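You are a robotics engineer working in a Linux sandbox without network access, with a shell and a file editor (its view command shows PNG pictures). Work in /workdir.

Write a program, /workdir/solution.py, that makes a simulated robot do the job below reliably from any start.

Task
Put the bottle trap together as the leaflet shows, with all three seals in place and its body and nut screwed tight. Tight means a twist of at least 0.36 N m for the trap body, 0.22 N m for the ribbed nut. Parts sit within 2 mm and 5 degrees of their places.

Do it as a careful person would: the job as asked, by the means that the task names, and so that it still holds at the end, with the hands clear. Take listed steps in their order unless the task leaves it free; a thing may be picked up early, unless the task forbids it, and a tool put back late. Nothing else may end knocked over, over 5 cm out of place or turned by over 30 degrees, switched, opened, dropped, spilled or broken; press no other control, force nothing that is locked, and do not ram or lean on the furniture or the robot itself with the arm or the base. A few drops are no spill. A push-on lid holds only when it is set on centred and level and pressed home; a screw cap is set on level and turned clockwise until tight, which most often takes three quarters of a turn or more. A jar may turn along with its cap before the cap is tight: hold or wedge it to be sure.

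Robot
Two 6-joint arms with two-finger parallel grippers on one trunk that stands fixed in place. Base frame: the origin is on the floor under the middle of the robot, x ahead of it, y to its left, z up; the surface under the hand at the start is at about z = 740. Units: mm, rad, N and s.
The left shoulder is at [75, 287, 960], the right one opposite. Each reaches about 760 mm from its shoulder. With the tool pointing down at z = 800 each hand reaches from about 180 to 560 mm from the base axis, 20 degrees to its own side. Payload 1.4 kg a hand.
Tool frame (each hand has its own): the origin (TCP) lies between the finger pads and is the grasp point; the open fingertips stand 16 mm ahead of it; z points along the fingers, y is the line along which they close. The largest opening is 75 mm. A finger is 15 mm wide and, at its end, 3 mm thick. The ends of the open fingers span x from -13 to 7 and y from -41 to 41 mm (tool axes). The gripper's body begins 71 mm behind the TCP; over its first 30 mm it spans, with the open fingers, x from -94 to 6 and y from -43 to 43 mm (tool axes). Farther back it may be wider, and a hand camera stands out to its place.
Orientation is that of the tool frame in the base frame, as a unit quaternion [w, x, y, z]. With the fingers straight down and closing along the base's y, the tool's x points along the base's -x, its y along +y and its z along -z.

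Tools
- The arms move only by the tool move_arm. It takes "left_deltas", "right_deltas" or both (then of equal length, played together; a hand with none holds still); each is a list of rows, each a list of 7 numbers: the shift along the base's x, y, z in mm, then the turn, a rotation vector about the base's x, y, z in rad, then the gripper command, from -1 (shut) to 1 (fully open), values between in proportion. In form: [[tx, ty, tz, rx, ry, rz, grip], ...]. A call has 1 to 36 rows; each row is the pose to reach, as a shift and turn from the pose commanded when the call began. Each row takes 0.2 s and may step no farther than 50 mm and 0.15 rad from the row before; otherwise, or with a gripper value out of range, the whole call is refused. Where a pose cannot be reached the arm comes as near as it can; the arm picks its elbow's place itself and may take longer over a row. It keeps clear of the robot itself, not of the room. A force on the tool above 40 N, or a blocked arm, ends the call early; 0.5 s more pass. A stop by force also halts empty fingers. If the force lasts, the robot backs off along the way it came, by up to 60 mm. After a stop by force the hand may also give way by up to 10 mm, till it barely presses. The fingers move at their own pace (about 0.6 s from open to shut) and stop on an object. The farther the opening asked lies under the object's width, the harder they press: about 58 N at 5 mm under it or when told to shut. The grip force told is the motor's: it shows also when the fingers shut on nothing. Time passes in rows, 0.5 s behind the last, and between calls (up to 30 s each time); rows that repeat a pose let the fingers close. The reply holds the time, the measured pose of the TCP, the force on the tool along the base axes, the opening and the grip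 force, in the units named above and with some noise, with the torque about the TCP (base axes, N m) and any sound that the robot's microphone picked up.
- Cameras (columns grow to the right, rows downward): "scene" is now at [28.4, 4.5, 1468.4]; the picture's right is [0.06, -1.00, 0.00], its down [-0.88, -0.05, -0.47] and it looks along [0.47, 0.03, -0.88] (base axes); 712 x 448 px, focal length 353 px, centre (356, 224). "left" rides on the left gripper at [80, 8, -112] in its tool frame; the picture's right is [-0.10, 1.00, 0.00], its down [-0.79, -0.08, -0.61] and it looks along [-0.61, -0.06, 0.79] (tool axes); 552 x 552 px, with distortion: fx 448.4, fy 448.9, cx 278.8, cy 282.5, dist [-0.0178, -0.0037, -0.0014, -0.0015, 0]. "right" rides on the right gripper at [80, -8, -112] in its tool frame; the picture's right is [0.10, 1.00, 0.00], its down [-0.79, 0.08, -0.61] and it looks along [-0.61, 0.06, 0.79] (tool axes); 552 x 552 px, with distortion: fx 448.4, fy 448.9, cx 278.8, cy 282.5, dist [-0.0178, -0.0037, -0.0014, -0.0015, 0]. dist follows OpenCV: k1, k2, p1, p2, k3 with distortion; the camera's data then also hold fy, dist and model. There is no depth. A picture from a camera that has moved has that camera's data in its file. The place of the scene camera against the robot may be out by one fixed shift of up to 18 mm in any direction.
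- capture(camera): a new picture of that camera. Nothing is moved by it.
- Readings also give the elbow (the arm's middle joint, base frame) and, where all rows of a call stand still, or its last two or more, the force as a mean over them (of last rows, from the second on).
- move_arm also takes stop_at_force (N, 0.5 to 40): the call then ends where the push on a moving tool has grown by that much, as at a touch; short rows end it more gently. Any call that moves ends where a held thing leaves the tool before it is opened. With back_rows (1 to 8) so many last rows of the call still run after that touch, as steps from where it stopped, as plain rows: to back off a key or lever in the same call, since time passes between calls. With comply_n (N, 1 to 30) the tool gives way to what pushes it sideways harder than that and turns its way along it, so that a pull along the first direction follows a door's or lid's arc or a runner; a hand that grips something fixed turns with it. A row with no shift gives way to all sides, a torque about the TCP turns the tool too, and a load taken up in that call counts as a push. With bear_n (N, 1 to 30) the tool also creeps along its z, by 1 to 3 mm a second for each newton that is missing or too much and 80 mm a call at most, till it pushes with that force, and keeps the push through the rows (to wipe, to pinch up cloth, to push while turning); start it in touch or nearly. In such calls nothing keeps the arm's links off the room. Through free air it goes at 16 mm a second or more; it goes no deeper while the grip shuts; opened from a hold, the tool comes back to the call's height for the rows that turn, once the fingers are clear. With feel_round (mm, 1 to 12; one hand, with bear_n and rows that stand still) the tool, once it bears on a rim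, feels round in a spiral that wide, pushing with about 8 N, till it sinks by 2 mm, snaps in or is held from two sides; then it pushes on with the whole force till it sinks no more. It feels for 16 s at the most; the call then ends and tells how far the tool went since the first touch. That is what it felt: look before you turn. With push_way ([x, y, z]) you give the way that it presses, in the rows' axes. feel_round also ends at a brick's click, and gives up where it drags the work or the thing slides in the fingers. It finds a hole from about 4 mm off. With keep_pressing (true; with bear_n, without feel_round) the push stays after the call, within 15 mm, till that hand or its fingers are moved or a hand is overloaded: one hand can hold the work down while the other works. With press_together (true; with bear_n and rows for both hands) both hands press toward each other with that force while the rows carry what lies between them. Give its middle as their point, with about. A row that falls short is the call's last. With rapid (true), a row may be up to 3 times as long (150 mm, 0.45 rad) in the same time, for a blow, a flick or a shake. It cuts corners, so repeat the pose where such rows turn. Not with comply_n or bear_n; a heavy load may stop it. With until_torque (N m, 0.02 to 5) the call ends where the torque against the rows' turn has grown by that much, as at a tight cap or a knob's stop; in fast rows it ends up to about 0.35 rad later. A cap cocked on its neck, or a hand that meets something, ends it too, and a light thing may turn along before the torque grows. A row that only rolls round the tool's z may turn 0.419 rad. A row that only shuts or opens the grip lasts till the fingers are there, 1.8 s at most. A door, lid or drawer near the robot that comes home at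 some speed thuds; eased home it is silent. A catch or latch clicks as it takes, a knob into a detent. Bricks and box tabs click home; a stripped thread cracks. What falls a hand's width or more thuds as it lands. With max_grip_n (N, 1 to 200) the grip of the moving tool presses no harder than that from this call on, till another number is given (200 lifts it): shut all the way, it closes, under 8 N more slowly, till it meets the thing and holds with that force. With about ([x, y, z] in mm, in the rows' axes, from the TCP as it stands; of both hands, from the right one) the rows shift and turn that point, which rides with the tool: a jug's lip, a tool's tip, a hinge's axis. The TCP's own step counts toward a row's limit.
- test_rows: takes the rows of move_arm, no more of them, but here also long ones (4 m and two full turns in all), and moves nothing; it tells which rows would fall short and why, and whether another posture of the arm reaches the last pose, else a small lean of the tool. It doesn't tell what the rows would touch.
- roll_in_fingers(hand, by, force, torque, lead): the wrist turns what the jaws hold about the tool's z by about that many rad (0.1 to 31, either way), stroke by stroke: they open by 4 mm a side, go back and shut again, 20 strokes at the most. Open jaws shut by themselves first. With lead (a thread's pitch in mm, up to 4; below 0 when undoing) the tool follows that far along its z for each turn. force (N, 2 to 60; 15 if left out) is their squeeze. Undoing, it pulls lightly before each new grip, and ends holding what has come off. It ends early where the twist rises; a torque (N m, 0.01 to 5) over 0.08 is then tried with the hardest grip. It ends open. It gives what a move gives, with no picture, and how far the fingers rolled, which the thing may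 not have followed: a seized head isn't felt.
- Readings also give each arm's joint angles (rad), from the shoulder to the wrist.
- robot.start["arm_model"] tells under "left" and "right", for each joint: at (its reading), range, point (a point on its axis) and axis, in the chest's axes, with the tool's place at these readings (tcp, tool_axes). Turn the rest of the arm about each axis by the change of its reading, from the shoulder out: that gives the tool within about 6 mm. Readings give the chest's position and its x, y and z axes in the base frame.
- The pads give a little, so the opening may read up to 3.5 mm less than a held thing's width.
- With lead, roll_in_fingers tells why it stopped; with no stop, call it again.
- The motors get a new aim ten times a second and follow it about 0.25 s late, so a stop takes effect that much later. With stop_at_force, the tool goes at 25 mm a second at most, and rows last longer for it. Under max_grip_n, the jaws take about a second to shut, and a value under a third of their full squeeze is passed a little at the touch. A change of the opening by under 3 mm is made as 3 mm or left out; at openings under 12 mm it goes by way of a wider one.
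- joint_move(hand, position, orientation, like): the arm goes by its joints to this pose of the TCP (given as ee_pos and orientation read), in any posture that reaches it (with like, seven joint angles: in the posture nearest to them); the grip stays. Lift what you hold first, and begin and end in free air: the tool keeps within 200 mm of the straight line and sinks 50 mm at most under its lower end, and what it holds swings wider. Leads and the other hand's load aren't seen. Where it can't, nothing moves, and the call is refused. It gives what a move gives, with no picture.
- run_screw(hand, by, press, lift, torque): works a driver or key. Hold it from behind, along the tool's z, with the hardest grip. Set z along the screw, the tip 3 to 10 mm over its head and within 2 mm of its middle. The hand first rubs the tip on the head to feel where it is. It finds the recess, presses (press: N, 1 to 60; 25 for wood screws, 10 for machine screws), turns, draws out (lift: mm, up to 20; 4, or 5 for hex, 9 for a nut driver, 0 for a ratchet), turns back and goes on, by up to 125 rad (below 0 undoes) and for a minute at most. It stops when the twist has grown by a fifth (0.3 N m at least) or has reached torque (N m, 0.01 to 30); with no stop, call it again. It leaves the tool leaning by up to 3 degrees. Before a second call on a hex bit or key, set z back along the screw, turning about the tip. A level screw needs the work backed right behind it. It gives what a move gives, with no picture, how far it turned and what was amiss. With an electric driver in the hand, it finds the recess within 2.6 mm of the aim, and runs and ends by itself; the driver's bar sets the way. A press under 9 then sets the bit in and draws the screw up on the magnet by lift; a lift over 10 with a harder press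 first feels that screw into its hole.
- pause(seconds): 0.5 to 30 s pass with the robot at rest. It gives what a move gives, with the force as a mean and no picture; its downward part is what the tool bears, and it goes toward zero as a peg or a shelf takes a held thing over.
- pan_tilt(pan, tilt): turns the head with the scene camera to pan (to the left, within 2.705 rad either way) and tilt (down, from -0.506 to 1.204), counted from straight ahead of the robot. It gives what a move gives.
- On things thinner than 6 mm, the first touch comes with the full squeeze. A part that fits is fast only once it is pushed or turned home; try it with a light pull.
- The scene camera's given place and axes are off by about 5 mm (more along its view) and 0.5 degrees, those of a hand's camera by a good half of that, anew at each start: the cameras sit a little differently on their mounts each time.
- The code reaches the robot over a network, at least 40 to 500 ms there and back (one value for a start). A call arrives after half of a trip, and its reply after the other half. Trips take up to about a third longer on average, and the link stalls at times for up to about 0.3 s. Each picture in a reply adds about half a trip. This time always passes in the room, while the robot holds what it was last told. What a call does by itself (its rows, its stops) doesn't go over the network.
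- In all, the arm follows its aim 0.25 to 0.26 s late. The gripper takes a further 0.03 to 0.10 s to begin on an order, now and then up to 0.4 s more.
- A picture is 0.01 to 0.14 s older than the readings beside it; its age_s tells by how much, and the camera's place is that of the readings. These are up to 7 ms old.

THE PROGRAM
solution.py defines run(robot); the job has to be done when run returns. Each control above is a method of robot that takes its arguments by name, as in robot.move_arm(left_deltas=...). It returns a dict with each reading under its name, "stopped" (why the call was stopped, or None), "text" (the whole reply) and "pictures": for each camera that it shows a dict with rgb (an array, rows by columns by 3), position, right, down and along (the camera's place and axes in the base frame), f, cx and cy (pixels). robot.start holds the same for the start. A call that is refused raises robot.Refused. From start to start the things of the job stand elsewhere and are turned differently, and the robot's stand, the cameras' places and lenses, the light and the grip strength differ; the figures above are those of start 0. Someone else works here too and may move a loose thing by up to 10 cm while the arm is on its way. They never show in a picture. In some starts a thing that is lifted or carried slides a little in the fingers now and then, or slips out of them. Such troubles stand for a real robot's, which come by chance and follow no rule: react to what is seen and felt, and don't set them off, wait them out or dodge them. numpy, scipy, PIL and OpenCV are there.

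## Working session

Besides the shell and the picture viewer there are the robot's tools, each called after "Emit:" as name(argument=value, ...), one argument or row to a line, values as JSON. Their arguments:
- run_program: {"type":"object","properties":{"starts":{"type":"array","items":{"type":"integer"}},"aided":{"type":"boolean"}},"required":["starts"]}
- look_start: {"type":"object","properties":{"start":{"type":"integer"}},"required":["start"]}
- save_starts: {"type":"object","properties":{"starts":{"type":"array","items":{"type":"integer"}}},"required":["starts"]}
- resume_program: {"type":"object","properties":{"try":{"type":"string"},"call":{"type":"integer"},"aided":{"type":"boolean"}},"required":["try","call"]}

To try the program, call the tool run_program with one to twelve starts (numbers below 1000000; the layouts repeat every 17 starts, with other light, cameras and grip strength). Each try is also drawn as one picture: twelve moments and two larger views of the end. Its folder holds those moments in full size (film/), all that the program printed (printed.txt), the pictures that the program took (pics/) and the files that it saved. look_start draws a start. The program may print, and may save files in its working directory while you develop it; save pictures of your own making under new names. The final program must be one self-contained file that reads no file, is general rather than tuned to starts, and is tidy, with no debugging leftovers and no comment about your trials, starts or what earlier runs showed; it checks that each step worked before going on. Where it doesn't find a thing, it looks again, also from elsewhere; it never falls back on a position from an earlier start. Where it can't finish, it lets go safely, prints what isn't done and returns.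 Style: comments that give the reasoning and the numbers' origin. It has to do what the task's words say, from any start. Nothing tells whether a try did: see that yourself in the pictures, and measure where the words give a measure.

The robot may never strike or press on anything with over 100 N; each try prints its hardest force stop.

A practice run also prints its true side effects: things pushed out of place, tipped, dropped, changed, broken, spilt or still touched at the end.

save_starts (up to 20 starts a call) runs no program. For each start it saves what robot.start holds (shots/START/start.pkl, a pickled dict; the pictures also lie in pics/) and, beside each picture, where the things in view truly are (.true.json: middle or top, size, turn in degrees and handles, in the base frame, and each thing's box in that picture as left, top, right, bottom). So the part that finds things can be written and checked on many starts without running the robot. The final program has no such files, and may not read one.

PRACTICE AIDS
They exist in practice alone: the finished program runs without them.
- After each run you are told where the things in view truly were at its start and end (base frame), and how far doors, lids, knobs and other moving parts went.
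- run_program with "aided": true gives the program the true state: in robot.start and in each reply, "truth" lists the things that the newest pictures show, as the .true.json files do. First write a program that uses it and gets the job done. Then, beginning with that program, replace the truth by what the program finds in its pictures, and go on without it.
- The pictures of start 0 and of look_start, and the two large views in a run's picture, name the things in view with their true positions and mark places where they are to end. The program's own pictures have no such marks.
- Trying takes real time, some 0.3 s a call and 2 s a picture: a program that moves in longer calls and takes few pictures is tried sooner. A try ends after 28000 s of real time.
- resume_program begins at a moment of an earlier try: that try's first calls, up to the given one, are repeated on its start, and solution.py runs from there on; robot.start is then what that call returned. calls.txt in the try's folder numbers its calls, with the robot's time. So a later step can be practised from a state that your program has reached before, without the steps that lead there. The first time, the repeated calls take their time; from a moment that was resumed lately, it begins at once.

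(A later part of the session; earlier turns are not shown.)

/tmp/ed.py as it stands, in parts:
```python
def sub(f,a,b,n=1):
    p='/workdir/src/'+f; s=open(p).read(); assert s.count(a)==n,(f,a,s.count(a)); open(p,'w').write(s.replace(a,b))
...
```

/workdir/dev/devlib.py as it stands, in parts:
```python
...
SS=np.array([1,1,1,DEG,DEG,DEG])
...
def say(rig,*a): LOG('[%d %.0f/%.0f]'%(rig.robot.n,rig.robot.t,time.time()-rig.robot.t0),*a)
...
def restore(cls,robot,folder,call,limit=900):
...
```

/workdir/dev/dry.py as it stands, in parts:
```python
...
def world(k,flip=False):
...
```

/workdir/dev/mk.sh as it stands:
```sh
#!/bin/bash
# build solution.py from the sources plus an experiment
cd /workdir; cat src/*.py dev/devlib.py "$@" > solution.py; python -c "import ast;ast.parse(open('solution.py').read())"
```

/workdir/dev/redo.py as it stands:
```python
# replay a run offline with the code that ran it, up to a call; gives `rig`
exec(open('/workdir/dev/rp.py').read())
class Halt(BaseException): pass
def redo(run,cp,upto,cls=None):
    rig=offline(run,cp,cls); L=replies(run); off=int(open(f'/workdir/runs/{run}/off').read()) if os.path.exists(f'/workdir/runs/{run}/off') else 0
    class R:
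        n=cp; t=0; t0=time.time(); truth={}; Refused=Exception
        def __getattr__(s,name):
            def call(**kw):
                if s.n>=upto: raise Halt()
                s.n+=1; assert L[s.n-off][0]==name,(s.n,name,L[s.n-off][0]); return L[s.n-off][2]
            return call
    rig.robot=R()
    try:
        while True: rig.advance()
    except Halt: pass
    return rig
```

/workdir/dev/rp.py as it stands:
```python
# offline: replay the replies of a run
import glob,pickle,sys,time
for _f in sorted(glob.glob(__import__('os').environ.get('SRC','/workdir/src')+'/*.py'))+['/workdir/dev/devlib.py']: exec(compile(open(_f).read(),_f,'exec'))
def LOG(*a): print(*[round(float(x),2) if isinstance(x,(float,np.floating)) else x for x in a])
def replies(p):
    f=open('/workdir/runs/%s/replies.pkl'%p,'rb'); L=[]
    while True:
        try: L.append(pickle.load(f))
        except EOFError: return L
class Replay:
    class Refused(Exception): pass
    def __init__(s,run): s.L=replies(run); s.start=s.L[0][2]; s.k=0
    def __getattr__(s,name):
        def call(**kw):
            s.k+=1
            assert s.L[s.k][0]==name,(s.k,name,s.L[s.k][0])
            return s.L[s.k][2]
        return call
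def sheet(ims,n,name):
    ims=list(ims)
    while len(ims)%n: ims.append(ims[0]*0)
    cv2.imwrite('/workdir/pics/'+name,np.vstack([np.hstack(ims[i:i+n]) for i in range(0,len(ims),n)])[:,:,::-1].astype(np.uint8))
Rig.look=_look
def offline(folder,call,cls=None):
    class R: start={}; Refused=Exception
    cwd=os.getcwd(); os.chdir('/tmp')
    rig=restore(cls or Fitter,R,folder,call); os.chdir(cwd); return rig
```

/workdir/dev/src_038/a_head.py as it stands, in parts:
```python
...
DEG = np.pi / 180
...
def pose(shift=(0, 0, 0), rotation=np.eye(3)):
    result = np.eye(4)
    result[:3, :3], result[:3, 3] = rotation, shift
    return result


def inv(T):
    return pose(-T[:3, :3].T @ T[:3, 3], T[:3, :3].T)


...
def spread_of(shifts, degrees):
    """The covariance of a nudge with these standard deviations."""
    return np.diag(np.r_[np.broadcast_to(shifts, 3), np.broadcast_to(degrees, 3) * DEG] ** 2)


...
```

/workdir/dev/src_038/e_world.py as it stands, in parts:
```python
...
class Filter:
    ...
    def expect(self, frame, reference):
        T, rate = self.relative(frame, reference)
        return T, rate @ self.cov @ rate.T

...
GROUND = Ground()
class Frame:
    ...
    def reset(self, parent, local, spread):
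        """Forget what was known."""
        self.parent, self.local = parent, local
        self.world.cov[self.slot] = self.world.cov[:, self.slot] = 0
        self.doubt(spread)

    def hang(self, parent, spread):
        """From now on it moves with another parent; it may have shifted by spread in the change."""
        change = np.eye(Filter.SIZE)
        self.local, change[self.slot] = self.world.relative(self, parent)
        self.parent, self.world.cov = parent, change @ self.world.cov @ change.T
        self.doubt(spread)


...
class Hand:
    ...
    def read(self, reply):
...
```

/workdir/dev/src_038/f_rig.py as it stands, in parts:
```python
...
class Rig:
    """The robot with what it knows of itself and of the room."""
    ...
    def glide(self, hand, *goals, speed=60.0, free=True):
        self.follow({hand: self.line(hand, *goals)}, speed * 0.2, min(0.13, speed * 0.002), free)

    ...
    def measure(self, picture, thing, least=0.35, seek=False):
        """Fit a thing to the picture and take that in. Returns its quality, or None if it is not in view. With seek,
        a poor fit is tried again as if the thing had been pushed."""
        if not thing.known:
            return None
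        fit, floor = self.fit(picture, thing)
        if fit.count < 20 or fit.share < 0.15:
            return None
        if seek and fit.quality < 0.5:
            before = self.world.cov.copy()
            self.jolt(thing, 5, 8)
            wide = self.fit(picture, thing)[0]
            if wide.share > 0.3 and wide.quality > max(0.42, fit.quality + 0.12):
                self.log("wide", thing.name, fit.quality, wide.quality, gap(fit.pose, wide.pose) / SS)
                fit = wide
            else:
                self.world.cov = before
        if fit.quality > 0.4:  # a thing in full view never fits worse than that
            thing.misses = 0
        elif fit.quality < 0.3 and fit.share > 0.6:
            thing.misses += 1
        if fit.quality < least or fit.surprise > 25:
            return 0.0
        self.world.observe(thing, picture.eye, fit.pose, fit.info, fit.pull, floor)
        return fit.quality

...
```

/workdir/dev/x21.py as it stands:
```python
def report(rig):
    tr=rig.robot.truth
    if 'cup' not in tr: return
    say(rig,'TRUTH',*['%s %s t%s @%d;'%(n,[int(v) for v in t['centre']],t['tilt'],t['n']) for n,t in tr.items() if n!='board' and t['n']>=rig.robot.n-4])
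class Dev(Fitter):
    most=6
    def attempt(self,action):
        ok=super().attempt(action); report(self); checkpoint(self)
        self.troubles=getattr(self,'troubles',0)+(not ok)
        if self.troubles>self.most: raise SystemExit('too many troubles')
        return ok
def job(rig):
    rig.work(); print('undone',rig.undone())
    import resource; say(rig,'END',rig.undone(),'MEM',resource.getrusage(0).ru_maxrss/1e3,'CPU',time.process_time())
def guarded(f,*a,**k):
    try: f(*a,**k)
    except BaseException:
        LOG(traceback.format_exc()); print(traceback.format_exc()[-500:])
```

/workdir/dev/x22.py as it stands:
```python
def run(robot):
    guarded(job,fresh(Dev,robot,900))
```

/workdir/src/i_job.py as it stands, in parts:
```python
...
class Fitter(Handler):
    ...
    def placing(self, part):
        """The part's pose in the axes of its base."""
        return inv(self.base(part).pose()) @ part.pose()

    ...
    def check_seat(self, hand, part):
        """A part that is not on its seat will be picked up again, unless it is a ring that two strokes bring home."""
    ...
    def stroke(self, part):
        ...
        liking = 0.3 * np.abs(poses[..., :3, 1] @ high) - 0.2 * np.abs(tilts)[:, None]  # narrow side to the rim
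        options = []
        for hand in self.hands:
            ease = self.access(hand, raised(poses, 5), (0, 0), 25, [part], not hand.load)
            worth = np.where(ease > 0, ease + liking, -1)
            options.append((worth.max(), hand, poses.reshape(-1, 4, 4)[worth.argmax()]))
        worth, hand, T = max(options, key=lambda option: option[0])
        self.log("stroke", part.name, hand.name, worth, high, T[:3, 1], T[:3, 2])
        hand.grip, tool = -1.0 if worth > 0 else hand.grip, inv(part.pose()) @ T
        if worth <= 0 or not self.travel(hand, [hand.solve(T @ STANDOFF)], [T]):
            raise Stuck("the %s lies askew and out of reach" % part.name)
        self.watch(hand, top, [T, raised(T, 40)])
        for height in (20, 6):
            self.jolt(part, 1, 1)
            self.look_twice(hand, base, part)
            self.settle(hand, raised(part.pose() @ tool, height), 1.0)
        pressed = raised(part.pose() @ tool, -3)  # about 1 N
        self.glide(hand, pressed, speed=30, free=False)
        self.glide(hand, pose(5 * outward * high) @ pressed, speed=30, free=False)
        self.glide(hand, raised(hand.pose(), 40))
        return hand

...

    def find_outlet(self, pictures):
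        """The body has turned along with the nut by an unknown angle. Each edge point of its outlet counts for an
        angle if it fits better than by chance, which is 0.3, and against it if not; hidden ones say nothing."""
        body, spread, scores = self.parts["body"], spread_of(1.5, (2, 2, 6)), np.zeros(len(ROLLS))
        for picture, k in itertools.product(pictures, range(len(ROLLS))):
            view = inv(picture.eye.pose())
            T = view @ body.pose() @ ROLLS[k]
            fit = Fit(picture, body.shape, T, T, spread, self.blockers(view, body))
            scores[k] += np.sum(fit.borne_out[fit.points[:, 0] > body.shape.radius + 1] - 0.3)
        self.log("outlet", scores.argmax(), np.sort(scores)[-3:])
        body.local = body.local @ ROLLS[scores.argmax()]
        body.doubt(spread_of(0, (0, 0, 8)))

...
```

```bash
cd /workdir; cat /tmp/d1.txt /tmp/d2.txt | grep -E "####|site|TROUBLE|!!|END" | sed -E 's/^\[[0-9 /]+\] //' | awk '/####/{printf "\n%s:",$3; next} /site/{printf " %s", $0; next} {printf " %s",$0}' | sed -E 's/ site / |/g; s/ +/ /g' | cut -c1-200; grep -hE "wiggle|stroke|wide|audit|TROUBLE|clings.* 0\.[5-9]" runs/038_*/log.txt | cut -c1-170 | head -40
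```

```text
0: |[401.1 65.7 777. ] [86.1] [141.9] 4 13 6.31 |[350.4 71. 777. ] [101.3] [179.1] 7 18 6.49 |[393. 44.8 777. ] [154.9] [200.] 12 19 2.78 END []
1: |[386.9 -39.7 777. ] [105.4] [134.5] 2 13 6.6 |[352.9 -3.1 777. ] [105.5] [105.5] 11 16 6.72 |[260.2 17.4 777. ] [200.] [200.] 16 19 2.87 END []
2: |[286.5 140.8 772.8] [83.3] [98.1] 10 10 6.32 |[408.6 44.2 777. ] [104.7] [108.3] 1 14 6.58 |[358.9 49.8 777. ] [116.6] [177.5] 15 20 2.76 END []
3: |[396.5 59.7 777. ] [96.3] [125.1] 2 17 6.48 |[396.6 79.7 777. ] [113.7] [200.] 9 19 6.46 |[456.7 109.4 777. ] [200.] [200.] 11 20 2.56 END []
4: |[475.8 149.4 777. ] [53.9] [127.5] 11 14 5.57 |[465.2 140.2 776.9] [113.4] [113.4] 2 17 6.26 |[465.2 140.2 776.9] [113.4] [113.4] 2 19 2.46 END []
5: |[319.1 186.5 777. ] [89.7] [142.6] 3 12 5.96 |[361.6 138.7 776.8] [150.1] [178.5] 3 17 6.27 |[427.3 32. 776.9] [118.5] [118.5] 13 20 2.77 END []
6: |[381.9 201.1 777. ] [89.2] [146.1] 0 15 5.9 |[479.8 147. 777. ] [158.8] [200.] 5 19 6.24 |[424.5 19.2 777. ] [89.9] [89.9] 17 21 2.72 END []
7: |[351.6 -34.5 777. ] [85.4] [86.5] 3 14 6.4 |[323. 16.3 777. ] [102.1] [102.1] 9 18 6.67 |[323. 16.3 777. ] [102.1] [102.1] 14 19 2.87 END []
8: |[412.3 92. 777. ] [100.2] [105.7] 1 15 6.42 |[262.3 71.9 777. ] [159.6] [159.6] 8 17 6.49 |[312.5 -58.1 777. ] [196.9] [196.9] 16 19 2.73 END []
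9: |[444.1 137.3 777. ] [60.7] [84.4] 6 10 5.71 |[372.4 149.8 776.8] [114.5] [114.5] 2 13 6.23 |[349.3 -13.5 776.9] [196.3] [200.] 15 20 2.88 END []
10: |[409.4 -36.2 777. ] [62.7] [155.] 5 9 6.08 |[409.4 -36.2 776.9] [62.7] [155.] 10 14 6.08 |[408. -16.3 776.9] [74.7] [161.8] 14 18 2.51 END []
11: |[430.5 106.6 777. ] [65.6] [92.2] 6 15 5.88 |[412.7 147.6 777. ] [104.2] [176.1] 0 18 6.24 |[451. 115.6 777. ] [175.8] [200.] 4 21 2.54 END []
12: |[374.8 2.9 777. ] [89.9] [196.9] 4 13 6.57 |[374.8 2.9 777. ] [91.6] [196.9] 11 19 6.6 |[387.6 55.2 777. ] [200.] [200.] 5 18 2.74 END []
13: |[397. 102. 777.] [81.1] [128.5] 9 9 6.42 |[370. 98.8 777.3] [91.3] [155.5] 10 16 6.27 |[420. 97. 777.2] [175.6] [185.] 6 20 2.61 END []
14: |[412.1 219.1 777. ] [89.2] [128.3] 1 12 5.84 |[454.9 161.1 777. ] [196.2] [196.2] 2 15 6.19 |[380.9 37.3 777. ] [200.] [200.] 7 18 2.8 END []
15: |[ 421.1 -153.7 777. ] [105.3] [185.8] 0 10 6.22 |[308.9 34.8 777. ] [76.3] [76.3] 8 13 6.27 |[362.1 10.6 777. ] [116.4] [116.4] 13 18 2.89 END []
16: |[371.9 16.6 777. ] [99.] [132.5] 1 13 6.66 |[372. 26.6 777. ] [109.] [135.8] 9 17 6.64 |[372. 26.6 777. ] [135.8] [135.8] 13 19 2.84 END []
[23 68/136] TROUBLE Stuck('the cup is not where it was') False
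[74 163/238] stroke seal left 1.3 [-0.5  0.8  0. ] [-0.5  0.9  0. ] [ 0.  0. -1.]
[158 325/481] wide body 0.34 0.47 [ 0.4 -0.2  0.3  0.1 -0.3 -5.2]
[86 189/261] wide body 0.4 0.56 [ 2.5 -0.8 -0.5 -1.1 -4.  -4.7]
[109 218/296] audit pipe
[20 58/127] TROUBLE Stuck('the cup is not where it was') False
[321 625/1084] TROUBLE Stuck('the pipe is not where it was') False
[388 738/1216] TROUBLE Stuck('not found: pipe') False
[452 846/1330] TROUBLE Stuck('not found: pipe') False
[520 959/1456] TROUBLE Stuck('not found: pipe') False
[585 1059/1560] TROUBLE Stuck('not found: pipe') False
[648 1173/1675] TROUBLE Stuck('not found: pipe') False
```

```bash
cd /workdir; dev/mk.sh dev/x21.py dev/x22.py; rm -rf dev/src_039; cp -r src dev/src_039
```

```text
(no output)
```

Emit:
run_program(
  starts=[90,76,79,82,83,74,68,69],
  aided=true,
)

```text
start 90: the program ran to its end; ended at 1356 s after 818 calls; force stops 0; side effects: none; picture: runs/039_start90/film.png
truly, at the start (base frame, mm): trap cup middle [516.0, -108.0, 777.0], turned 129.0 degrees; cup seal middle [356.0, 74.0, 761.0], turned -87.0 degrees; dip tube middle [473.0, 304.0, 757.0], turned 3.0 degrees; cone washer middle [366.0, -146.0, 763.0], turned -87.0 degrees; inlet pipe middle [322.0, -50.0, 791.0], turned 99.0 degrees; flat washer middle [370.0, -235.0, 761.0], turned -87.0 degrees; trap body middle [480.0, 129.0, 777.0], turned -89.0 degrees; ribbed nut middle [510.0, -272.0, 759.0], turned -132.0 degrees; trap parts board middle [411.0, -38.0, 752.0], turned -87.0 degrees; trap leaflet middle [718.0, -28.0, 873.0], turned -99.0 degrees
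truly, at the end (base frame, mm): trap cup middle [440.0, -30.0, 777.0], turned -160.0 degrees; cup seal middle [440.0, -30.0, 794.0], turned 174.0 degrees; inlet pipe middle [440.0, -31.0, 906.0], turned 109.0 degrees; flat washer middle [436.0, -37.0, 949.0], turned 147.0 degrees; trap body middle [443.0, -43.0, 836.0], turned -74.0 degrees; ribbed nut middle [440.0, -30.0, 875.0], turned -51.0 degrees; trap leaflet middle [718.0, -28.0, 873.0], turned -99.0 degrees; trap parts board middle [411.0, -38.0, 752.0], turned -87.0 degrees
Mishap: the washer is not where it was
Mishap: not found: washer
Mishap: not found: washer
Mishap: not found: washer
Mishap: not found: washer
Mishap: not found: washer
Mishap: not found: washer
ry: f(*a,**k)
         ~^^^^^^^^
  File "solution.py", line 2365, in job
    rig.work(); print('undone',rig.undone())
    ~~~~~~~~^^
  File "solution.py", line 2259, in work
    in_a_row = 0 if self.attempt(self.advance) else in_a_row + 1
                    ~~~~~~~~~~~~^^^^^^^^^^^^^^
  File "solution.py", line 2362, in attempt
    if self.troubles>self.most: raise SystemExit('too many troubles')
                                ^^^^^^^^^^^^^^^^^^^^^^^^^^^^^^^^^^^^^
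SystemExit: too many troubles

start 76: the program ran to its end; ended at 759 s after 430 calls; force stops 0; side effects: none; picture: runs/039_start76/film.png
truly, at the start (base frame, mm): trap cup middle [406.0, 152.0, 777.0], turned -68.0 degrees; cup seal middle [284.0, 5.0, 761.0], turned -90.0 degrees; dip tube middle [212.0, -100.0, 798.0], turned 176.0 degrees; cone washer middle [284.0, -215.0, 763.0], turned -90.0 degrees; inlet pipe middle [206.0, -242.0, 791.0], turned -5.0 degrees; flat washer middle [284.0, -305.0, 761.0], turned -90.0 degrees; trap body middle [471.0, -53.0, 775.0], turned -118.0 degrees; ribbed nut middle [418.0, -184.0, 759.0], turned 122.0 degrees; trap parts board middle [334.0, -110.0, 752.0], turned -90.0 degrees; trap leaflet middle [649.0, -115.0, 873.0], turned -91.0 degrees
truly, at the end (base frame, mm): trap cup middle [263.0, 70.0, 777.0], turned -30.0 degrees; cone washer middle [263.0, 70.0, 877.0], turned 10.0 degrees; inlet pipe middle [264.0, 70.0, 906.0], turned -14.0 degrees; flat washer middle [264.0, 70.0, 944.0], turned -89.0 degrees; trap body middle [252.0, 76.0, 836.0], turned 154.0 degrees; ribbed nut middle [263.0, 70.0, 875.0], turned 17.0 degrees; trap parts board middle [334.0, -110.0, 752.0], turned -90.0 degrees; red tape gun middle [340.0, 644.0, 769.0], turned 10.0 degrees
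undone []

start 79: the program ran to its end; ended at 806 s after 385 calls; force stops 0; side effects: none; picture: runs/039_start79/film.png
truly, at the start (base frame, mm): trap cup middle [558.0, 138.0, 777.0], turned -15.0 degrees; cup seal middle [438.0, 232.0, 761.0], turned -93.0 degrees; dip tube middle [587.0, 61.0, 798.0], turned 87.0 degrees; cone washer middle [425.0, 12.0, 763.0], turned -93.0 degrees; inlet pipe middle [358.0, -146.0, 791.0], turned 59.0 degrees; flat washer middle [420.0, -78.0, 761.0], turned -93.0 degrees; trap body middle [332.0, 168.0, 772.0], turned 82.0 degrees; ribbed nut middle [350.0, 262.0, 758.0], turned 106.0 degrees; trap parts board middle [481.0, 114.0, 752.0], turned -93.0 degrees
truly, at the end (base frame, mm): trap cup middle [449.0, 115.0, 777.0], turned -109.0 degrees; cone washer middle [450.0, 114.0, 877.0], turned 59.0 degrees; inlet pipe middle [450.0, 115.0, 906.0], turned 96.0 degrees; flat washer middle [450.0, 116.0, 944.0], turned -52.0 degrees; trap body middle [461.0, 109.0, 836.0], turned -27.0 degrees; ribbed nut middle [449.0, 115.0, 875.0], turned 34.0 degrees; trap parts board middle [481.0, 114.0, 752.0], turned -93.0 degrees
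Mishap: the cup is not where it was
undone []

start 82: the program ran to its end; ended at 703 s after 390 calls; force stops 0; side effects: none; picture: runs/039_start82/film.png
truly, at the start (base frame, mm): trap cup middle [301.0, -126.0, 774.0], turned 145.0 degrees; cup seal middle [386.0, 103.0, 761.0], turned -87.0 degrees; dip tube middle [363.0, -33.0, 798.0], turned -173.0 degrees; cone washer middle [398.0, -117.0, 763.0], turned -87.0 degrees; inlet pipe middle [473.0, -186.0, 791.0], turned 53.0 degrees; flat washer middle [403.0, -207.0, 761.0], turned -87.0 degrees; trap body middle [466.0, 90.0, 776.0], turned 87.0 degrees; ribbed nut middle [578.0, -43.0, 759.0], turned 107.0 degrees; trap parts board middle [442.0, -10.0, 752.0], turned -87.0 degrees
truly, at the end (base frame, mm): trap cup middle [429.0, 21.0, 777.0], turned 119.0 degrees; cup seal middle [428.0, 21.0, 794.0], turned -5.0 degrees; inlet pipe middle [428.0, 22.0, 906.0], turned 95.0 degrees; flat washer middle [429.0, 22.0, 944.0], turned -139.0 degrees; trap body middle [427.0, 34.0, 836.0], turned 100.0 degrees; ribbed nut middle [429.0, 21.0, 875.0], turned -176.0 degrees; trap parts board middle [442.0, -9.0, 752.0], turned -87.0 degrees
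undone []

start 83: the program ran to its end; ended at 778 s after 415 calls; force stops 0; side effects: none; picture: runs/039_start83/film.png
truly, at the start (base frame, mm): trap cup middle [470.0, 127.0, 773.0], turned 26.0 degrees; cup seal middle [270.0, 102.0, 761.0], turned -83.0 degrees; dip tube middle [219.0, -170.0, 798.0], turned 56.0 degrees; cone washer middle [297.0, -116.0, 763.0], turned -83.0 degrees; inlet pipe middle [231.0, -11.0, 791.0], turned 176.0 degrees; flat washer middle [307.0, -206.0, 761.0], turned -83.0 degrees; trap body middle [358.0, 136.0, 776.0], turned 11.0 degrees; ribbed nut middle [394.0, -17.0, 759.0], turned 131.0 degrees; trap parts board middle [334.0, -6.0, 752.0], turned -83.0 degrees; trap leaflet middle [672.0, -4.0, 873.0], turned -104.0 degrees
truly, at the end (base frame, mm): trap cup middle [359.0, 20.0, 777.0], turned -103.0 degrees; cup seal middle [359.0, 21.0, 794.0], turned 98.0 degrees; inlet pipe middle [359.0, 20.0, 906.0], turned -138.0 degrees; flat washer middle [359.0, 20.0, 944.0], turned -118.0 degrees; trap body middle [355.0, 8.0, 836.0], turned -107.0 degrees; ribbed nut middle [359.0, 20.0, 875.0], turned 162.0 degrees; trap parts board middle [334.0, -6.0, 752.0], turned -83.0 degrees
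undone []

start 74: the program ran to its end; ended at 863 s after 447 calls; force stops 0; side effects: none; picture: runs/039_start74/film.png
truly, at the start (base frame, mm): trap cup middle [468.0, 1.0, 777.0], turned 92.0 degrees; cup seal middle [404.0, 85.0, 761.0], turned -93.0 degrees; dip tube middle [518.0, -247.0, 798.0], turned -139.0 degrees; cone washer middle [394.0, -135.0, 763.0], turned -93.0 degrees; inlet pipe middle [323.0, -19.0, 791.0], turned -172.0 degrees; flat washer middle [390.0, -224.0, 761.0], turned -93.0 degrees; trap body middle [538.0, 268.0, 770.0], turned 147.0 degrees; ribbed nut middle [592.0, 1.0, 758.0], turned -165.0 degrees; trap parts board middle [449.0, -32.0, 752.0], turned -93.0 degrees
truly, at the end (base frame, mm): trap cup middle [418.0, 21.0, 777.0], turned 133.0 degrees; cup seal middle [419.0, 21.0, 794.0], turned -93.0 degrees; inlet pipe middle [418.0, 21.0, 906.0], turned -145.0 degrees; flat washer middle [418.0, 21.0, 944.0], turned -122.0 degrees; trap body middle [414.0, 8.0, 836.0], turned -107.0 degrees; ribbed nut middle [418.0, 21.0, 875.0], turned -94.0 degrees; trap parts board middle [449.0, -32.0, 752.0], turned -93.0 degrees
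undone []

start 68: the program ran to its end; ended at 854 s after 422 calls; force stops 0; side effects: none; picture: runs/039_start68/film.png
truly, at the start (base frame, mm): trap cup middle [447.0, -210.0, 777.0], turned -107.0 degrees; cup seal middle [374.0, 176.0, 761.0], turned -85.0 degrees; dip tube middle [522.0, 172.0, 798.0], turned 132.0 degrees; cone washer middle [394.0, -44.0, 763.0], turned -85.0 degrees; inlet pipe middle [275.0, -123.0, 760.0], turned -79.0 degrees; flat washer middle [403.0, -133.0, 761.0], turned -85.0 degrees; trap body middle [364.0, 268.0, 776.0], turned 84.0 degrees; ribbed nut middle [590.0, -41.0, 757.0], turned -166.0 degrees; trap parts board middle [434.0, 66.0, 752.0], turned -85.0 degrees
truly, at the end (base frame, mm): trap cup middle [395.0, 44.0, 777.0], turned 162.0 degrees; cup seal middle [396.0, 44.0, 794.0], turned 173.0 degrees; inlet pipe middle [395.0, 44.0, 906.0], turned -16.0 degrees; flat washer middle [395.0, 44.0, 944.0], turned -133.0 degrees; trap body middle [393.0, 31.0, 836.0], turned -101.0 degrees; ribbed nut middle [395.0, 44.0, 875.0], turned 87.0 degrees; trap parts board middle [434.0, 66.0, 752.0], turned -85.0 degrees
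undone []

start 69: the program ran to its end; ended at 832 s after 391 calls; force stops 0; side effects: none; picture: runs/039_start69/film.png
truly, at the start (base frame, mm): trap cup middle [474.0, -28.0, 777.0], turned -57.0 degrees; cup seal middle [283.0, 85.0, 761.0], turned -84.0 degrees; dip tube middle [234.0, -38.0, 798.0], turned 170.0 degrees; cone washer middle [307.0, -134.0, 763.0], turned -84.0 degrees; inlet pipe middle [436.0, -248.0, 791.0], turned -157.0 degrees; flat washer middle [317.0, -224.0, 761.0], turned -84.0 degrees; trap body middle [404.0, 124.0, 779.0], turned -63.0 degrees; ribbed nut middle [264.0, -293.0, 759.0], turned 14.0 degrees; trap parts board middle [345.0, -24.0, 752.0], turned -84.0 degrees; trap leaflet middle [673.0, -15.0, 873.0], turned -83.0 degrees
truly, at the end (base frame, mm): trap cup middle [262.0, 15.0, 777.0], turned -18.0 degrees; cone washer middle [262.0, 16.0, 877.0], turned -24.0 degrees; inlet pipe middle [261.0, 16.0, 906.0], turned -109.0 degrees; flat washer middle [262.0, 15.0, 944.0], turned -117.0 degrees; trap body middle [264.0, 28.0, 836.0], turned 78.0 degrees; ribbed nut middle [262.0, 15.0, 875.0], turned 99.0 degrees; trap parts board middle [345.0, -24.0, 752.0], turned -84.0 degrees; red tape gun middle [340.0, 694.0, 769.0], turned 10.0 degrees
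undone []
```

```bash
cd /workdir; grep -n "plan washer" runs/039_start90/log.txt; awk '/plan washer/{f=1} f' runs/039_start90/log.txt | head -30 | cut -c1-250; cat dev/ov.py dev/tr.py
```

```text
226:[352 674/1198] plan washer 1.0 right tilt 30.0
[352 674/1198] plan washer 1.0 right tilt 30.0
[354 679/1201] close in washer 0.89
[356 681/1205] close in washer 0.89
[358 685/1209] clasp washer 6.8 42.0
[360 687/1212] held washer 0.87 [-1.3 -0.3 -1.5 -2.7  6.   0. ]
[360 687/1212] carry washer 1.0
[365 701/1230] looks [('pipe', [0.51, 0.62]), ('washer', [0.64, 0.77])]
[365 701/1230] end washer 1.06 0.43
[365 701/1230] align washer [-1.   0.9 60.8] [-0.9  0.6] [-4.7  6.4]
[372 710/1242] looks [('pipe', [0.52, 0.56]), ('washer', [0.8, 0.86])]
[372 710/1242] end washer 2.52 0.33
[372 710/1242] align washer [ 0.2  2.5 47.6] [0.2 2.5] [-0.7  0.2]
[376 714/1248] looks [('pipe', [0.55, 0.72]), ('washer', [0.81, 0.82])]
[376 714/1248] end washer 0.76 0.32
[376 714/1248] align washer [-0.  -0.7 46.1] [-0.  -0.8] [0.7 0.4]
[380 719/1252] clings washer 0.0
[382 719/1255] looks [('pipe', [0.46, 0.37]), ('washer', [0.0, 0.0])]
[382 719/1255] seat washer 0 [-0.2 -0.6  2.3] [0.3 0.2]
[382 719/1255] TROUBLE Stuck('the washer is not where it was') False
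[382 719/1255] TRUTH cup [440, -30, 777] t0 @382; seal [440, -30, 794] t0 @382; tube [439, -31, 825] t0 @382; cone [440, -31, 877] t0 @382; pipe [440, -31, 906] t0 @382; washer [436, -37, 949] t18 @382; body [443, -43, 836] t0 @382; nut [440, -30, 87
[382 719/1255] CHECKPOINT
[385 724/1258] snapshot [ 32.2 -11.5  15. ] 370 44 right
[388 732/1264] snapshot [-51.4 -87.8  15. ] 370 14 left
[390 736/1267] snapshot [ 39.5 148.3  15.1] 370 4 right
[392 738/1269] snapshot [-131.3  -84.1   15. ] 370 2 left
[394 740/1272] snapshot [119.4 144.7  15.1] 370 1 right
[396 743/1274] snapshot [-120.3  155.7   15.1] 370 0 left
[398 746/1277] snapshot [-280. -120.   15.] 370 199 left
[400 749/1279] snapshot [ -80. -120.   15.] 370 164 left
[402 752/1282] snapshot [ 160.  -119.9   15. ] 370 129 right
import sys,cv2,numpy as np
# ov.py run n1 n2 ... [crop] : sheet of overlays
run=sys.argv[1]; ims=[]
for a in sys.argv[2:]:
    n,*c=a.split(':'); im=cv2.imread(f'/workdir/runs/{run}/o{int(n):03d}.jpg')
    if c:
        x,y,w=map(int,c[0].split(',')); im=im[y:y+w,x:x+w]
    im=cv2.resize(im,(500,500),interpolation=cv2.INTER_AREA); cv2.putText(im,n,(5,20),0,.7,(0,255,255),2); ims.append(im)
while len(ims)%3 and len(ims)>3: ims.append(ims[0]*0)
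cv2.imwrite('/workdir/pics/a.png',np.vstack([np.hstack(ims[i:i+3]) for i in range(0,len(ims),3)]))
exec(open('/workdir/dev/rp.py').read())
# tr.py run from to names
run=sys.argv[1]; a,b=int(sys.argv[2]),int(sys.argv[3]); L=replies(run); off=int(open(f'/workdir/runs/{run}/off').read()) if os.path.exists(f'/workdir/runs/{run}/off') else 0
for n in range(a,b+1):
    name,kw,r=L[n-off]; T={NAMES[t['name']]:t for t in r.get('truth',[]) if t['name'] in NAMES}
    s=' '.join('%s %s t%s y%s;'%(k,T[k]['centre'],T[k]['tilt'],T[k]['yaw']) for k in sys.argv[4:] if k in T)
    h=[k[:-7] for k in kw if k.endswith('_deltas')]
    print(n,name,kw.get('camera',''),*['%s %d %s F%s w%s'%(x,len(kw[x+'_deltas']),r[x+'_ee_pos'],r[x+'_ft_force'],r[x+'_grip_width']) for x in h],s)
```

```bash
cd /workdir; python dev/tr.py 039_start90 374 382 washer pipe | cut -c1-220; python - <<'E'
exec(open('/workdir/dev/rp.py').read())
L=replies('039_start90'); ims=[]
for n in (375,376,380,381,382,385):
    d=list(L[n][2]['pictures'].values())[0]; im=d['rgb'].astype(float); im=np.clip(im*170/np.percentile(im,90),0,255).astype(np.uint8)
    cv2.putText(im,str(n),(5,20),0,.7,(255,255,0),2); ims.append(im)
sheet(ims,3,'a.png')
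E
```

```text
374 move_arm  right 4 [427.9, -44.0, 973.1] F[-2.1, -3.3, -1.3] w6.5 washer [441.0, -31.0, 952.0] t0 y143.0; pipe [440.0, -31.0, 906.0] t0 y109.0;
375 capture left washer [441.0, -31.0, 952.0] t0 y143.0; pipe [440.0, -31.0, 906.0] t0 y109.0;
376 capture right washer [441.0, -31.0, 952.0] t0 y143.0; pipe [440.0, -31.0, 906.0] t0 y109.0;
377 move_arm  right 2 [427.5, -44.5, 973.1] F[-0.1, -0.5, -0.2] w6.5 washer [440.0, -32.0, 952.0] t0 y143.0; pipe [440.0, -31.0, 906.0] t0 y109.0;
378 move_arm  right 1 [427.4, -44.8, 972.7] F[-0.9, -1.4, -1.3] w22.3 washer [436.0, -37.0, 949.0] t18 y147.0; pipe [440.0, -31.0, 906.0] t0 y109.0;
379 move_arm  right 7 [407.2, -38.7, 1015.3] F[-1.2, -3.9, -3.2] w22.3 washer [436.0, -37.0, 949.0] t18 y147.0; pipe [440.0, -31.0, 906.0] t0 y109.0;
380 capture right washer [436.0, -37.0, 949.0] t18 y147.0; pipe [440.0, -31.0, 906.0] t0 y109.0;
381 capture left washer [436.0, -37.0, 949.0] t18 y147.0; pipe [440.0, -31.0, 906.0] t0 y109.0;
382 capture right washer [436.0, -37.0, 949.0] t18 y147.0; pipe [440.0, -31.0, 906.0] t0 y109.0;
```

View /workdir/pics/a.png

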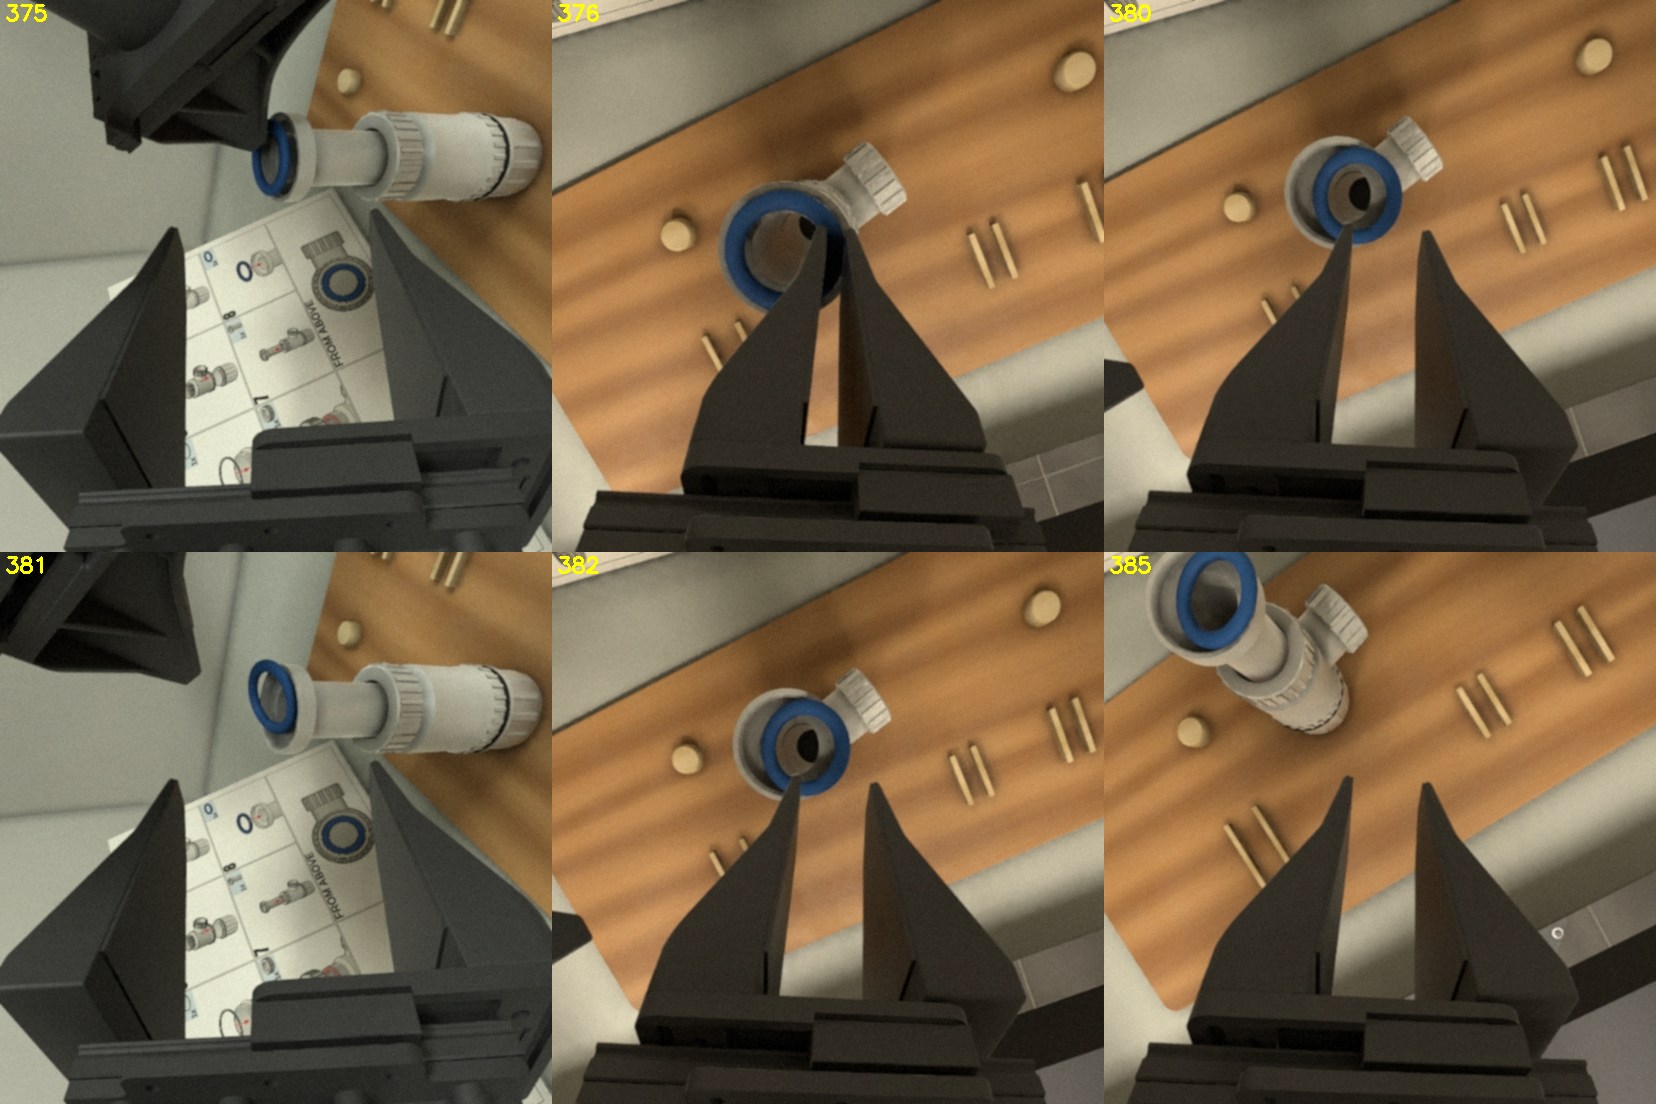

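```bash
cd /workdir; cat > dev/t79.py <<'E'
import os
os.environ['SRC']='/workdir/dev/src_039'
exec(open('/workdir/dev/redo.py').read())
_fit=Rig.fit
def fit(s,p,t):
    r=_fit(s,p,t)
    if s.robot.n>380 and t.name=='washer':
        T=inv(s.parts['pipe'].pose())@p.eye.pose()@r[0].pose
        print(s.robot.n,'fit',round(r[0].quality,2),round(r[0].share,2),round(r[0].surprise,1),T[:3,3],T[:2,2]/DEG, 'sd',np.sqrt(np.diag(s.world.expect(t,p.eye)[1]))/SS)
    return r
Rig.fit=fit
try: rig=redo('039_start90',352,382)
except Stuck as e: print(e)
E
python dev/t79.py | tail -8; grep -h "seat " runs/03[2389]_*/log.txt | grep -E "seal|cone|washer" | awk '{print $4,$5,$6,$7,$8,$9,$10,$11,$12,$13}' | sort | awk '$2<0.6' | head -30; grep -h "seat " runs/03[2389]_*/log.txt | grep -cE "seal|cone|washer";  grep -h " stroke " runs/03[2389]_*/log.txt | cut -c1-60
```

```text
[376 0/5] end washer 0.76 0.32
[376 0/5] align washer [-0.  -0.7 46.1] [-0.  -0.8] [0.7 0.4]
[380 0/5] clings washer 0.0
381 fit 0.71 1.0 46.0 [-6.5 -6.8 42.3] [14.2  9.4] sd [1.5 1.5 5.4 4.  4.  5.1]
382 fit 0.84 0.9 42.1 [-6.7 -3.3 43. ] [14.9  8.1] sd [1.5 1.5 5.4 4.  4.  5.1]
[382 0/6] looks [('pipe', [0.46, 0.37]), ('washer', [0.0, 0.0])]
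[382 0/6] seat washer 0 [-0.2 -0.6  2.3] [0.3 0.2]
the washer is not where it was
cone 0 [ 6.9 -0.2 0.3] [ 0. -0.] 
seal 0.43 [-1.3 -0.7 -2.6] [-5.2 -0.7]   
washer 0 [-0.2 -0.6 2.3] [0.3 0.2]   
90
[74 163/238] stroke seal left 1.3 [-0.5  0.8  0. ] [-0.5  0.
```

```bash
cd /workdir; cat > /tmp/e2.py <<'E'
exec(open('/tmp/ed.py').read())
sub('f_rig.py',"""        a poor fit is tried again as if the thing had been pushed.\"\"\"""","""        a poor fit, or one over five standard deviations off, is tried again as if the thing had been pushed.\"\"\"""")
sub('f_rig.py',"if seek and fit.quality < 0.5:","if seek and (fit.quality < 0.5 or fit.surprise > 25):")
sub('f_rig.py',"wide.quality > max(0.42, fit.quality + 0.12):","wide.quality > np.clip(fit.quality + 0.12, 0.42, 0.55):")
sub('i_job.py',"""        hand.grip, tool = -1.0 if worth > 0 else hand.grip, inv(part.pose()) @ T
""","""        hand.grip, tool = -1.0 if worth > 0 else hand.grip, inv(part.pose()) @ T
""")
sub('i_job.py',"""        self.glide(hand, pose(5 * outward * high) @ pressed, speed=30, free=False)
""","""        draw = np.hypot(*self.placing(part)[:2, 3]) + 3.5  # to the middle, and what the arm's friction swallows
        self.glide(hand, pose(draw * outward * high) @ pressed, speed=30, free=False)
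""")
E
python /tmp/e2.py; cat > dev/x31.py <<'E'
def part(rig):
    w=rig.parts['washer']; w.found=True; w.reset(rig.parts['pipe'],pose(45*Z),spread_of(1,1)); w.hang(GROUND,0)
    try: rig.check_seat(rig.hands[1],w)
    except Stuck as e: say(rig,'TROUBLE',e)
    report(rig); job(rig)
def run(robot):
    guarded(part,restore(Dev,robot,'039_start90',382))
E
dev/mk.sh dev/x21.py dev/x31.py
```

```text
(no output)
```

Emit:
resume_program(
  try="039_start90",
  call=382,
  aided=true,
)

```text
start 90: the program ran to its end; ended at 810 s after 69 calls; force stops 0; side effects: none; picture: runs/040_start90/film.png
truly, at the start (base frame, mm): trap cup middle [516.0, -108.0, 777.0], turned 129.0 degrees; cup seal middle [356.0, 74.0, 761.0], turned -87.0 degrees; dip tube middle [473.0, 304.0, 757.0], turned 3.0 degrees; cone washer middle [366.0, -146.0, 763.0], turned -87.0 degrees; inlet pipe middle [322.0, -50.0, 791.0], turned 99.0 degrees; flat washer middle [370.0, -235.0, 761.0], turned -87.0 degrees; trap body middle [480.0, 129.0, 777.0], turned -89.0 degrees; ribbed nut middle [510.0, -272.0, 759.0], turned -132.0 degrees; trap parts board middle [411.0, -38.0, 752.0], turned -87.0 degrees; trap leaflet middle [718.0, -28.0, 873.0], turned -99.0 degrees
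truly, at the end (base frame, mm): trap cup middle [440.0, -30.0, 777.0], turned -160.0 degrees; cup seal middle [440.0, -30.0, 794.0], turned 174.0 degrees; cone washer middle [440.0, -31.0, 877.0], turned 26.0 degrees; inlet pipe middle [440.0, -31.0, 906.0], turned 110.0 degrees; flat washer middle [440.0, -30.0, 944.0], turned 153.0 degrees; trap body middle [443.0, -43.0, 836.0], turned -74.0 degrees; ribbed nut middle [440.0, -30.0, 875.0], turned -51.0 degrees; trap parts board middle [411.0, -38.0, 752.0], turned -87.0 degrees
undone []
```

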